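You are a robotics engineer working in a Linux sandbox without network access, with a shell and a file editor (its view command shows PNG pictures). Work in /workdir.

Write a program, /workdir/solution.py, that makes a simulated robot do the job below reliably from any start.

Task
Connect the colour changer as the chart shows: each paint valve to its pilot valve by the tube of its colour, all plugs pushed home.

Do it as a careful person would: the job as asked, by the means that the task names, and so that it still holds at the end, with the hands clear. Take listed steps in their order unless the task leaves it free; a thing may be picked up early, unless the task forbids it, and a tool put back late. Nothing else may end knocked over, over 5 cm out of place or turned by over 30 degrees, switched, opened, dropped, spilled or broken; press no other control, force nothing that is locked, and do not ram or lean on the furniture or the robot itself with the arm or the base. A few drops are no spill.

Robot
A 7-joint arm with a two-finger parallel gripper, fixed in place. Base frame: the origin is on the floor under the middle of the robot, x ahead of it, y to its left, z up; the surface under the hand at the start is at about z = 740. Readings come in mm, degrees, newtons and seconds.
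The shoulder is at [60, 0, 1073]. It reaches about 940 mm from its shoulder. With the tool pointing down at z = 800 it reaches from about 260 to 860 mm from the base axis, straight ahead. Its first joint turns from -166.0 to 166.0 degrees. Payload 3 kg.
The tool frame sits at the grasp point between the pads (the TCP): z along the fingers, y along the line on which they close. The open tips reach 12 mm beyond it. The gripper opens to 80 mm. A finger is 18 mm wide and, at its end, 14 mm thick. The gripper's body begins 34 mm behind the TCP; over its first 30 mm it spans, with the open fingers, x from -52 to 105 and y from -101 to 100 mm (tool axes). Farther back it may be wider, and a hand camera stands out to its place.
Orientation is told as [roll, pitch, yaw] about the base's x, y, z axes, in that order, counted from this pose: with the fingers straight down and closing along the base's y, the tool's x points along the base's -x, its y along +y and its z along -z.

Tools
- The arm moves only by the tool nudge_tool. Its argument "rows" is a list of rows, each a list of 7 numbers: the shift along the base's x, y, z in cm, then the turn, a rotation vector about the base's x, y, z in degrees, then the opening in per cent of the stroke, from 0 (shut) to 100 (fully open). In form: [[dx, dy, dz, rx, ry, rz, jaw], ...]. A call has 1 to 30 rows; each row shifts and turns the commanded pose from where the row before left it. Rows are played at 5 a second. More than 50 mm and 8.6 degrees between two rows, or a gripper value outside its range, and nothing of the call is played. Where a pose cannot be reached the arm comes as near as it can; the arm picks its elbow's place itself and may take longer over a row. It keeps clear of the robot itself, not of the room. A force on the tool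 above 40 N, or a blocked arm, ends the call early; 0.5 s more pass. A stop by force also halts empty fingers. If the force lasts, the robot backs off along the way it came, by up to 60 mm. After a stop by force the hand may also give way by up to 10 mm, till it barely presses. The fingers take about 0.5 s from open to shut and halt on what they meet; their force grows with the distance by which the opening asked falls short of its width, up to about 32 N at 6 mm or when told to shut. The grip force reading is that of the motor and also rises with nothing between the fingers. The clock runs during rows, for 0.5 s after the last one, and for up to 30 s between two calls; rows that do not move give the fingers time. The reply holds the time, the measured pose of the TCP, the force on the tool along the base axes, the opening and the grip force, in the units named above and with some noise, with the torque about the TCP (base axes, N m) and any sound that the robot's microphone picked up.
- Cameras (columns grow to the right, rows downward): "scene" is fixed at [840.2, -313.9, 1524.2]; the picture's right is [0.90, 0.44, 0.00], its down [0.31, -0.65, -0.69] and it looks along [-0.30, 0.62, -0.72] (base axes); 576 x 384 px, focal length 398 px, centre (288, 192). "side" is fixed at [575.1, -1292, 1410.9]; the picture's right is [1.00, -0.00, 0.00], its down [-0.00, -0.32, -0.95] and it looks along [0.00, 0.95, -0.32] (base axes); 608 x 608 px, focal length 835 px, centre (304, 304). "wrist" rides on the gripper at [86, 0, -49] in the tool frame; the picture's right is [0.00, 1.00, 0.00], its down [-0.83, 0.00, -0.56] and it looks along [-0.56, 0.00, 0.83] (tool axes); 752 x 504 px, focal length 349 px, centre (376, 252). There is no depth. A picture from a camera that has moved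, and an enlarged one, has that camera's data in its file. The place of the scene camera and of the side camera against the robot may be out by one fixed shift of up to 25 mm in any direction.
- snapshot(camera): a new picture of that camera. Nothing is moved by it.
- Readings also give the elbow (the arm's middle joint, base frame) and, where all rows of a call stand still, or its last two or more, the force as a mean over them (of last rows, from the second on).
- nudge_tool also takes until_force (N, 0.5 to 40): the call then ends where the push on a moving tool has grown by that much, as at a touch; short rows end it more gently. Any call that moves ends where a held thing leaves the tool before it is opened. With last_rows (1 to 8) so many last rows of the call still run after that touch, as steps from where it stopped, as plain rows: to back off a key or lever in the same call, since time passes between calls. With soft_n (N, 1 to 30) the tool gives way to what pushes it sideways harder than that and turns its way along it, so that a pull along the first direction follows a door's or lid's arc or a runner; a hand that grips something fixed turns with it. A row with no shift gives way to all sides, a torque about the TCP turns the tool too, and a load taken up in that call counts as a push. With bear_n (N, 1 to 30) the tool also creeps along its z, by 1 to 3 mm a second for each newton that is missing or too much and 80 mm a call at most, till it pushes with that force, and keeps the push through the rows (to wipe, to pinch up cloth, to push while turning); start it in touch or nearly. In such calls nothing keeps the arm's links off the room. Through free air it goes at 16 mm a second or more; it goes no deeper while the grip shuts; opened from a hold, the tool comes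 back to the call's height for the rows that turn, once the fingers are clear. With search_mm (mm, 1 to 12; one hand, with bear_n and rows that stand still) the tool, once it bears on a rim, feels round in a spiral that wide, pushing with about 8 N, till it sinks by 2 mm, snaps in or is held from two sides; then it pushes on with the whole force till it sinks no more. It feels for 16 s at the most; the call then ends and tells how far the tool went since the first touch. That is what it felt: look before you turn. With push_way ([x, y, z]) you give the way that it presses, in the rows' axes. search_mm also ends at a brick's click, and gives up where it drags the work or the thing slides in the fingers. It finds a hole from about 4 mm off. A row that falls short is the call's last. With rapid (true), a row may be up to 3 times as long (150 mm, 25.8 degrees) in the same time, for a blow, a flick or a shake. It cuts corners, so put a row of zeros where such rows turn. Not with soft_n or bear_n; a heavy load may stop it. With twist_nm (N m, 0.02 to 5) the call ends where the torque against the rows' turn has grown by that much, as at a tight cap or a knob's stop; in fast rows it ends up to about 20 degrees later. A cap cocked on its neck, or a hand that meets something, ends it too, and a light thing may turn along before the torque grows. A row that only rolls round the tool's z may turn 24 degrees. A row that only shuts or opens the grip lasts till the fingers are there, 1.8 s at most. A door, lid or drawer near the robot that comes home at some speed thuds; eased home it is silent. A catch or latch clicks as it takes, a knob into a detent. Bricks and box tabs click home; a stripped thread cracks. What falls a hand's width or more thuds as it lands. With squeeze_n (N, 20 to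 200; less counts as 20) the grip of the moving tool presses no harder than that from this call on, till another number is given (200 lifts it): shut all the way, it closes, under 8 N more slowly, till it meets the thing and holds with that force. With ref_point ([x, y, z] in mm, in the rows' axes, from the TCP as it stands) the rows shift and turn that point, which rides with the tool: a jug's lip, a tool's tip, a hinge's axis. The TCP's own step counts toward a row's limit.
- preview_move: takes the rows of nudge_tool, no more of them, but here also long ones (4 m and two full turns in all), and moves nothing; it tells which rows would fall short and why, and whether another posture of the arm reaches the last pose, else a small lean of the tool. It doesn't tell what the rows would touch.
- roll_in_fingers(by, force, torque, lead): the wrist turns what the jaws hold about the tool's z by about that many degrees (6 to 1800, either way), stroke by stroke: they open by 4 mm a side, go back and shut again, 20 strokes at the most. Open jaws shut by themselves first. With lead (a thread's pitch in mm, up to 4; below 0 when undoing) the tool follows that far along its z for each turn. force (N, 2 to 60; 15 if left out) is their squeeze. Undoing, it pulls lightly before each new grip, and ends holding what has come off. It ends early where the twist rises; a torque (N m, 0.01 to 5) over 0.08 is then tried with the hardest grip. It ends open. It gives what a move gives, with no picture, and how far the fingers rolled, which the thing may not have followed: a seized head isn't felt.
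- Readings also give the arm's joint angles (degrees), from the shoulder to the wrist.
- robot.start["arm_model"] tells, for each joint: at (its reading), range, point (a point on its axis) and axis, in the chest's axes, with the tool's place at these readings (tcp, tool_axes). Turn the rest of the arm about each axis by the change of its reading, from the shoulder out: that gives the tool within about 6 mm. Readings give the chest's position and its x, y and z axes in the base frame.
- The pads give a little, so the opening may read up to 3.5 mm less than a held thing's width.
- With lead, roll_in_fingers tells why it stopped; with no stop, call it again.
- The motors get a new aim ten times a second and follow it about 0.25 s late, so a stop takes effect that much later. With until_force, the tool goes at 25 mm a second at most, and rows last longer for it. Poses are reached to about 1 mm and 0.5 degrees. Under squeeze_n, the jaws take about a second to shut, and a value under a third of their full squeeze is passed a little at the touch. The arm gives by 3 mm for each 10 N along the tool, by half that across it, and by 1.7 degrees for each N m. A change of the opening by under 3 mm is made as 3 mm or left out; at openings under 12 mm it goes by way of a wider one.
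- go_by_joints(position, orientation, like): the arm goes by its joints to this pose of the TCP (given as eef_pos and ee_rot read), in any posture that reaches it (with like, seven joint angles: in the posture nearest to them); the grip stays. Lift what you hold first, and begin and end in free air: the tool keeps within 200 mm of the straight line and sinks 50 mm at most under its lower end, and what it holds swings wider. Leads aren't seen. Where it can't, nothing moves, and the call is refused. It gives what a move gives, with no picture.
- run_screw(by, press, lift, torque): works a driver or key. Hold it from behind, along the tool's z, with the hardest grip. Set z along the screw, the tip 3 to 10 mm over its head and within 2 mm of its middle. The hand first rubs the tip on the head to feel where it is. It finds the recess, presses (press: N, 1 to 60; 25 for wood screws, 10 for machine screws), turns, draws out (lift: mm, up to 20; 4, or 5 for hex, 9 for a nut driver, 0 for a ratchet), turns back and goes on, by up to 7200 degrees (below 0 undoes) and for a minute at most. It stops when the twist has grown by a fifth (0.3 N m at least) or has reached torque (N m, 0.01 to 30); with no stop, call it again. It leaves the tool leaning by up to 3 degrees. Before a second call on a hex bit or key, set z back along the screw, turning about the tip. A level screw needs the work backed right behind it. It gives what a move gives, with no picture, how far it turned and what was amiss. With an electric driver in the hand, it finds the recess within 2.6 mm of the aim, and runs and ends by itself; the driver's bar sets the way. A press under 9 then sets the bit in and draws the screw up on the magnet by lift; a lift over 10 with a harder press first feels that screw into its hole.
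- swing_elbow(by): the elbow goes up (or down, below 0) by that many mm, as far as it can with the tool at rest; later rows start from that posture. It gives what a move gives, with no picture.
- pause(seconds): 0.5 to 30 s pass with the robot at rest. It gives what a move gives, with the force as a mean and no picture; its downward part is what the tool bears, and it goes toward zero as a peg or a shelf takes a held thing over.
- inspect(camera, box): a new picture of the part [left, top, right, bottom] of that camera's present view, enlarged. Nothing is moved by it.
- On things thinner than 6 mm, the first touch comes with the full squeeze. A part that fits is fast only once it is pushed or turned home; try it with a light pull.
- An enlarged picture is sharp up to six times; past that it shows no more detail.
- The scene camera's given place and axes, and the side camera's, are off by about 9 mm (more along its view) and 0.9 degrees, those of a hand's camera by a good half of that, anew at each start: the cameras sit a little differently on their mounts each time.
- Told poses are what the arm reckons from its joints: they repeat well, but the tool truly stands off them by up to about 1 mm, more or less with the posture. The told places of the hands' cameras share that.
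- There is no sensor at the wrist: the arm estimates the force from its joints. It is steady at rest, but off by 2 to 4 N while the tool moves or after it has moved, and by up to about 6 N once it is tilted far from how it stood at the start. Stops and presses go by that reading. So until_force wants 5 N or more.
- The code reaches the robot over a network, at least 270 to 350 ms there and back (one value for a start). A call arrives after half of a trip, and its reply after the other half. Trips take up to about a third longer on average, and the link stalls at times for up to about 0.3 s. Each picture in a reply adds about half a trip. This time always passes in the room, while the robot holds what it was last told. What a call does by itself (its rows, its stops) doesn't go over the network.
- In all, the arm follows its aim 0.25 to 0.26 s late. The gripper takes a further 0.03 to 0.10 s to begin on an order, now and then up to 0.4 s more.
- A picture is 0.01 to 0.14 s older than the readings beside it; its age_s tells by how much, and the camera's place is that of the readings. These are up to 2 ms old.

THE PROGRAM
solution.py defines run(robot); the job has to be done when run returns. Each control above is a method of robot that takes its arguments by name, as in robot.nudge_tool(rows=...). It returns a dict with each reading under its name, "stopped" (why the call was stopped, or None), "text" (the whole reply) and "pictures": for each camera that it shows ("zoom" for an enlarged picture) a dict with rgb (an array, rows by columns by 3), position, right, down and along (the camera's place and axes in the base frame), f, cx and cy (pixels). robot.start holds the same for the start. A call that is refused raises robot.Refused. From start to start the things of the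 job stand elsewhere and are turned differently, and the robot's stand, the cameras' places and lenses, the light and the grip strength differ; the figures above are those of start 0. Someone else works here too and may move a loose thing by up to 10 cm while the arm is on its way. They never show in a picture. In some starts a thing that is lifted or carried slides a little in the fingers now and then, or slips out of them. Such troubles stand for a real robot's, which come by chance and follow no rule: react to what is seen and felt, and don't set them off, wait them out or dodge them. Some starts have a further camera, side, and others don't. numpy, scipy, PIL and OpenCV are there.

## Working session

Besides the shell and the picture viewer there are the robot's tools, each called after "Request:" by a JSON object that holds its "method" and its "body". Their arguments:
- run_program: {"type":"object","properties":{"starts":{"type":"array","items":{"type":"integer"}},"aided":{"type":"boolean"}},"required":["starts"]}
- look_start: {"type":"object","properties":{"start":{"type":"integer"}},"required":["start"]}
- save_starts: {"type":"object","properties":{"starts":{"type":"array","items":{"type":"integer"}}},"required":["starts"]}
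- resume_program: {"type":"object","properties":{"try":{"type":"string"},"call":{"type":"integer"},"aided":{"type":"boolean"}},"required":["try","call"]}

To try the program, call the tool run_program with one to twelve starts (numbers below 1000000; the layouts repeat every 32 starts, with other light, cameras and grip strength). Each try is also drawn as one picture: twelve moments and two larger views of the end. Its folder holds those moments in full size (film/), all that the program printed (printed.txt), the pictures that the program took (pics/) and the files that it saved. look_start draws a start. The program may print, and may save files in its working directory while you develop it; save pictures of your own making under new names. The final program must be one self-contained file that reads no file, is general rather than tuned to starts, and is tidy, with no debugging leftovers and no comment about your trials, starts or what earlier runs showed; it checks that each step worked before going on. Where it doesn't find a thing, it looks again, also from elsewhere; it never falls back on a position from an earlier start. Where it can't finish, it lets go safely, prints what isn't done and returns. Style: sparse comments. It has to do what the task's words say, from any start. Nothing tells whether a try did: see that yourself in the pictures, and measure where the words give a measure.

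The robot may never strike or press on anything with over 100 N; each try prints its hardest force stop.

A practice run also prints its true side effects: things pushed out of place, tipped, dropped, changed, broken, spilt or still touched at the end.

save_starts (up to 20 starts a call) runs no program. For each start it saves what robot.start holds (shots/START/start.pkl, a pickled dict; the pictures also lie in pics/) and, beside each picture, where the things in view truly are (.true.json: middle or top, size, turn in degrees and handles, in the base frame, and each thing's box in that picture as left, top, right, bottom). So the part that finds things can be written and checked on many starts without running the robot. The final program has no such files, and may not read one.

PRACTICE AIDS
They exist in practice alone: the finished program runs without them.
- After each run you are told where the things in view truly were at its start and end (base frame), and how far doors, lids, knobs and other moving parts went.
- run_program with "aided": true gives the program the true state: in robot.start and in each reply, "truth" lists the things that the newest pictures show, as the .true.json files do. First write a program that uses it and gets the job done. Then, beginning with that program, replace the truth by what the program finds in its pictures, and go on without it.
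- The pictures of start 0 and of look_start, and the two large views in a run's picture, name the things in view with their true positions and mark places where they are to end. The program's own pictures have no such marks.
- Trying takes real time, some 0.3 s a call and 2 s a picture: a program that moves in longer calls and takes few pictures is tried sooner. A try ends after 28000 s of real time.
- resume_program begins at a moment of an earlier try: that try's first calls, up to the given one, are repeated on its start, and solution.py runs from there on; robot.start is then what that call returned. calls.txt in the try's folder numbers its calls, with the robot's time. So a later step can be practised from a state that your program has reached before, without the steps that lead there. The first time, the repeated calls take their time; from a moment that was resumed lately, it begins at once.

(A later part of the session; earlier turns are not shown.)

```bash
cd /workdir && grep -n "BANDS" solution.py; sed -n 205,225p solution.py; ls runs | tail -20; for d in runs/023*/*/ runs/023*/; do [ -f $d/printed.txt ] && echo "$d: $(cat $d/printed.txt | tail -1)"; done
```

```text
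210:    BANDS = {"red": (-25, 12), "orange": (12, 38), "brown": (10, 35), "yellow": (42, 75),
223:                 for name, (lo, hi) in self.BANDS.items()}
237:        hue = np.radians(np.mean(self.BANDS[name]))


class Sight(View):
    """A wrist view with a soft mask (0 to 255) for each tube colour and for brass."""

    BANDS = {"red": (-25, 12), "orange": (12, 38), "brown": (10, 35), "yellow": (42, 75),
             "brass": (33, 68), "green": (90, 175), "blue": (190, 243), "purple": (247, 315)}

    def __init__(self, picture, frame, mount):
        super().__init__(picture, frame, mount)
        self.light, self.a, self.b = colour_planes(self.rgb, neutral_of(self.rgb))
        a, b = blur(self.a, 0.6), blur(self.b, 0.6)
        hue, chroma = np.degrees(np.arctan2(b, a)), np.hypot(a, b)
        hue -= 9 * blur(ramp(self.rgb[..., 0].astype(np.float32), 246, 254), 0.8)
        small = cv2.medianBlur(self.light[::3, ::3].clip(0, 255).astype(np.uint8), 21)
        ground = np.maximum(cv2.resize(small, hue.shape[::-1]).astype(np.float32), 60)
        tinted = ramp(chroma / (self.light + 40), 0.10, 0.24)
        masks = {name: tinted * ramp(abs(wrap(hue - (lo + hi) / 2)) - (hi - lo) / 2, 2, -2)
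                 for name, (lo, hi) in self.BANDS.items()}
        level = (ground + np.percentile(ground, 70)) / 2
        pale = blur(self.light, 0.7)
022_start344287
022_start450454
022_start479198
022_start543060
022_start621367
022_start64955
022_start653017
022_start817916
023_start50037
023_start51030
023_start52026
023_start53001
023_start54007
023_start55016
023_start56000
023_start57003
023_start58008
023_start59003
023_start60028
023_start61021
runs/023_start50037/: All eight tubes are connected as the chart shows.
runs/023_start51030/: All eight tubes are connected as the chart shows.
runs/023_start52026/: All eight tubes are connected as the chart shows.
runs/023_start53001/: All eight tubes are connected as the chart shows.
runs/023_start54007/: All eight tubes are connected as the chart shows.
runs/023_start55016/: All eight tubes are connected as the chart shows.
runs/023_start56000/: All eight tubes are connected as the chart shows.
runs/023_start57003/: All eight tubes are connected as the chart shows.
runs/023_start58008/: All eight tubes are connected as the chart shows.
runs/023_start59003/: All eight tubes are connected as the chart shows.
runs/023_start60028/: All eight tubes are connected as the chart shows.
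runs/023_start61021/: All eight tubes are connected as the chart shows.
```

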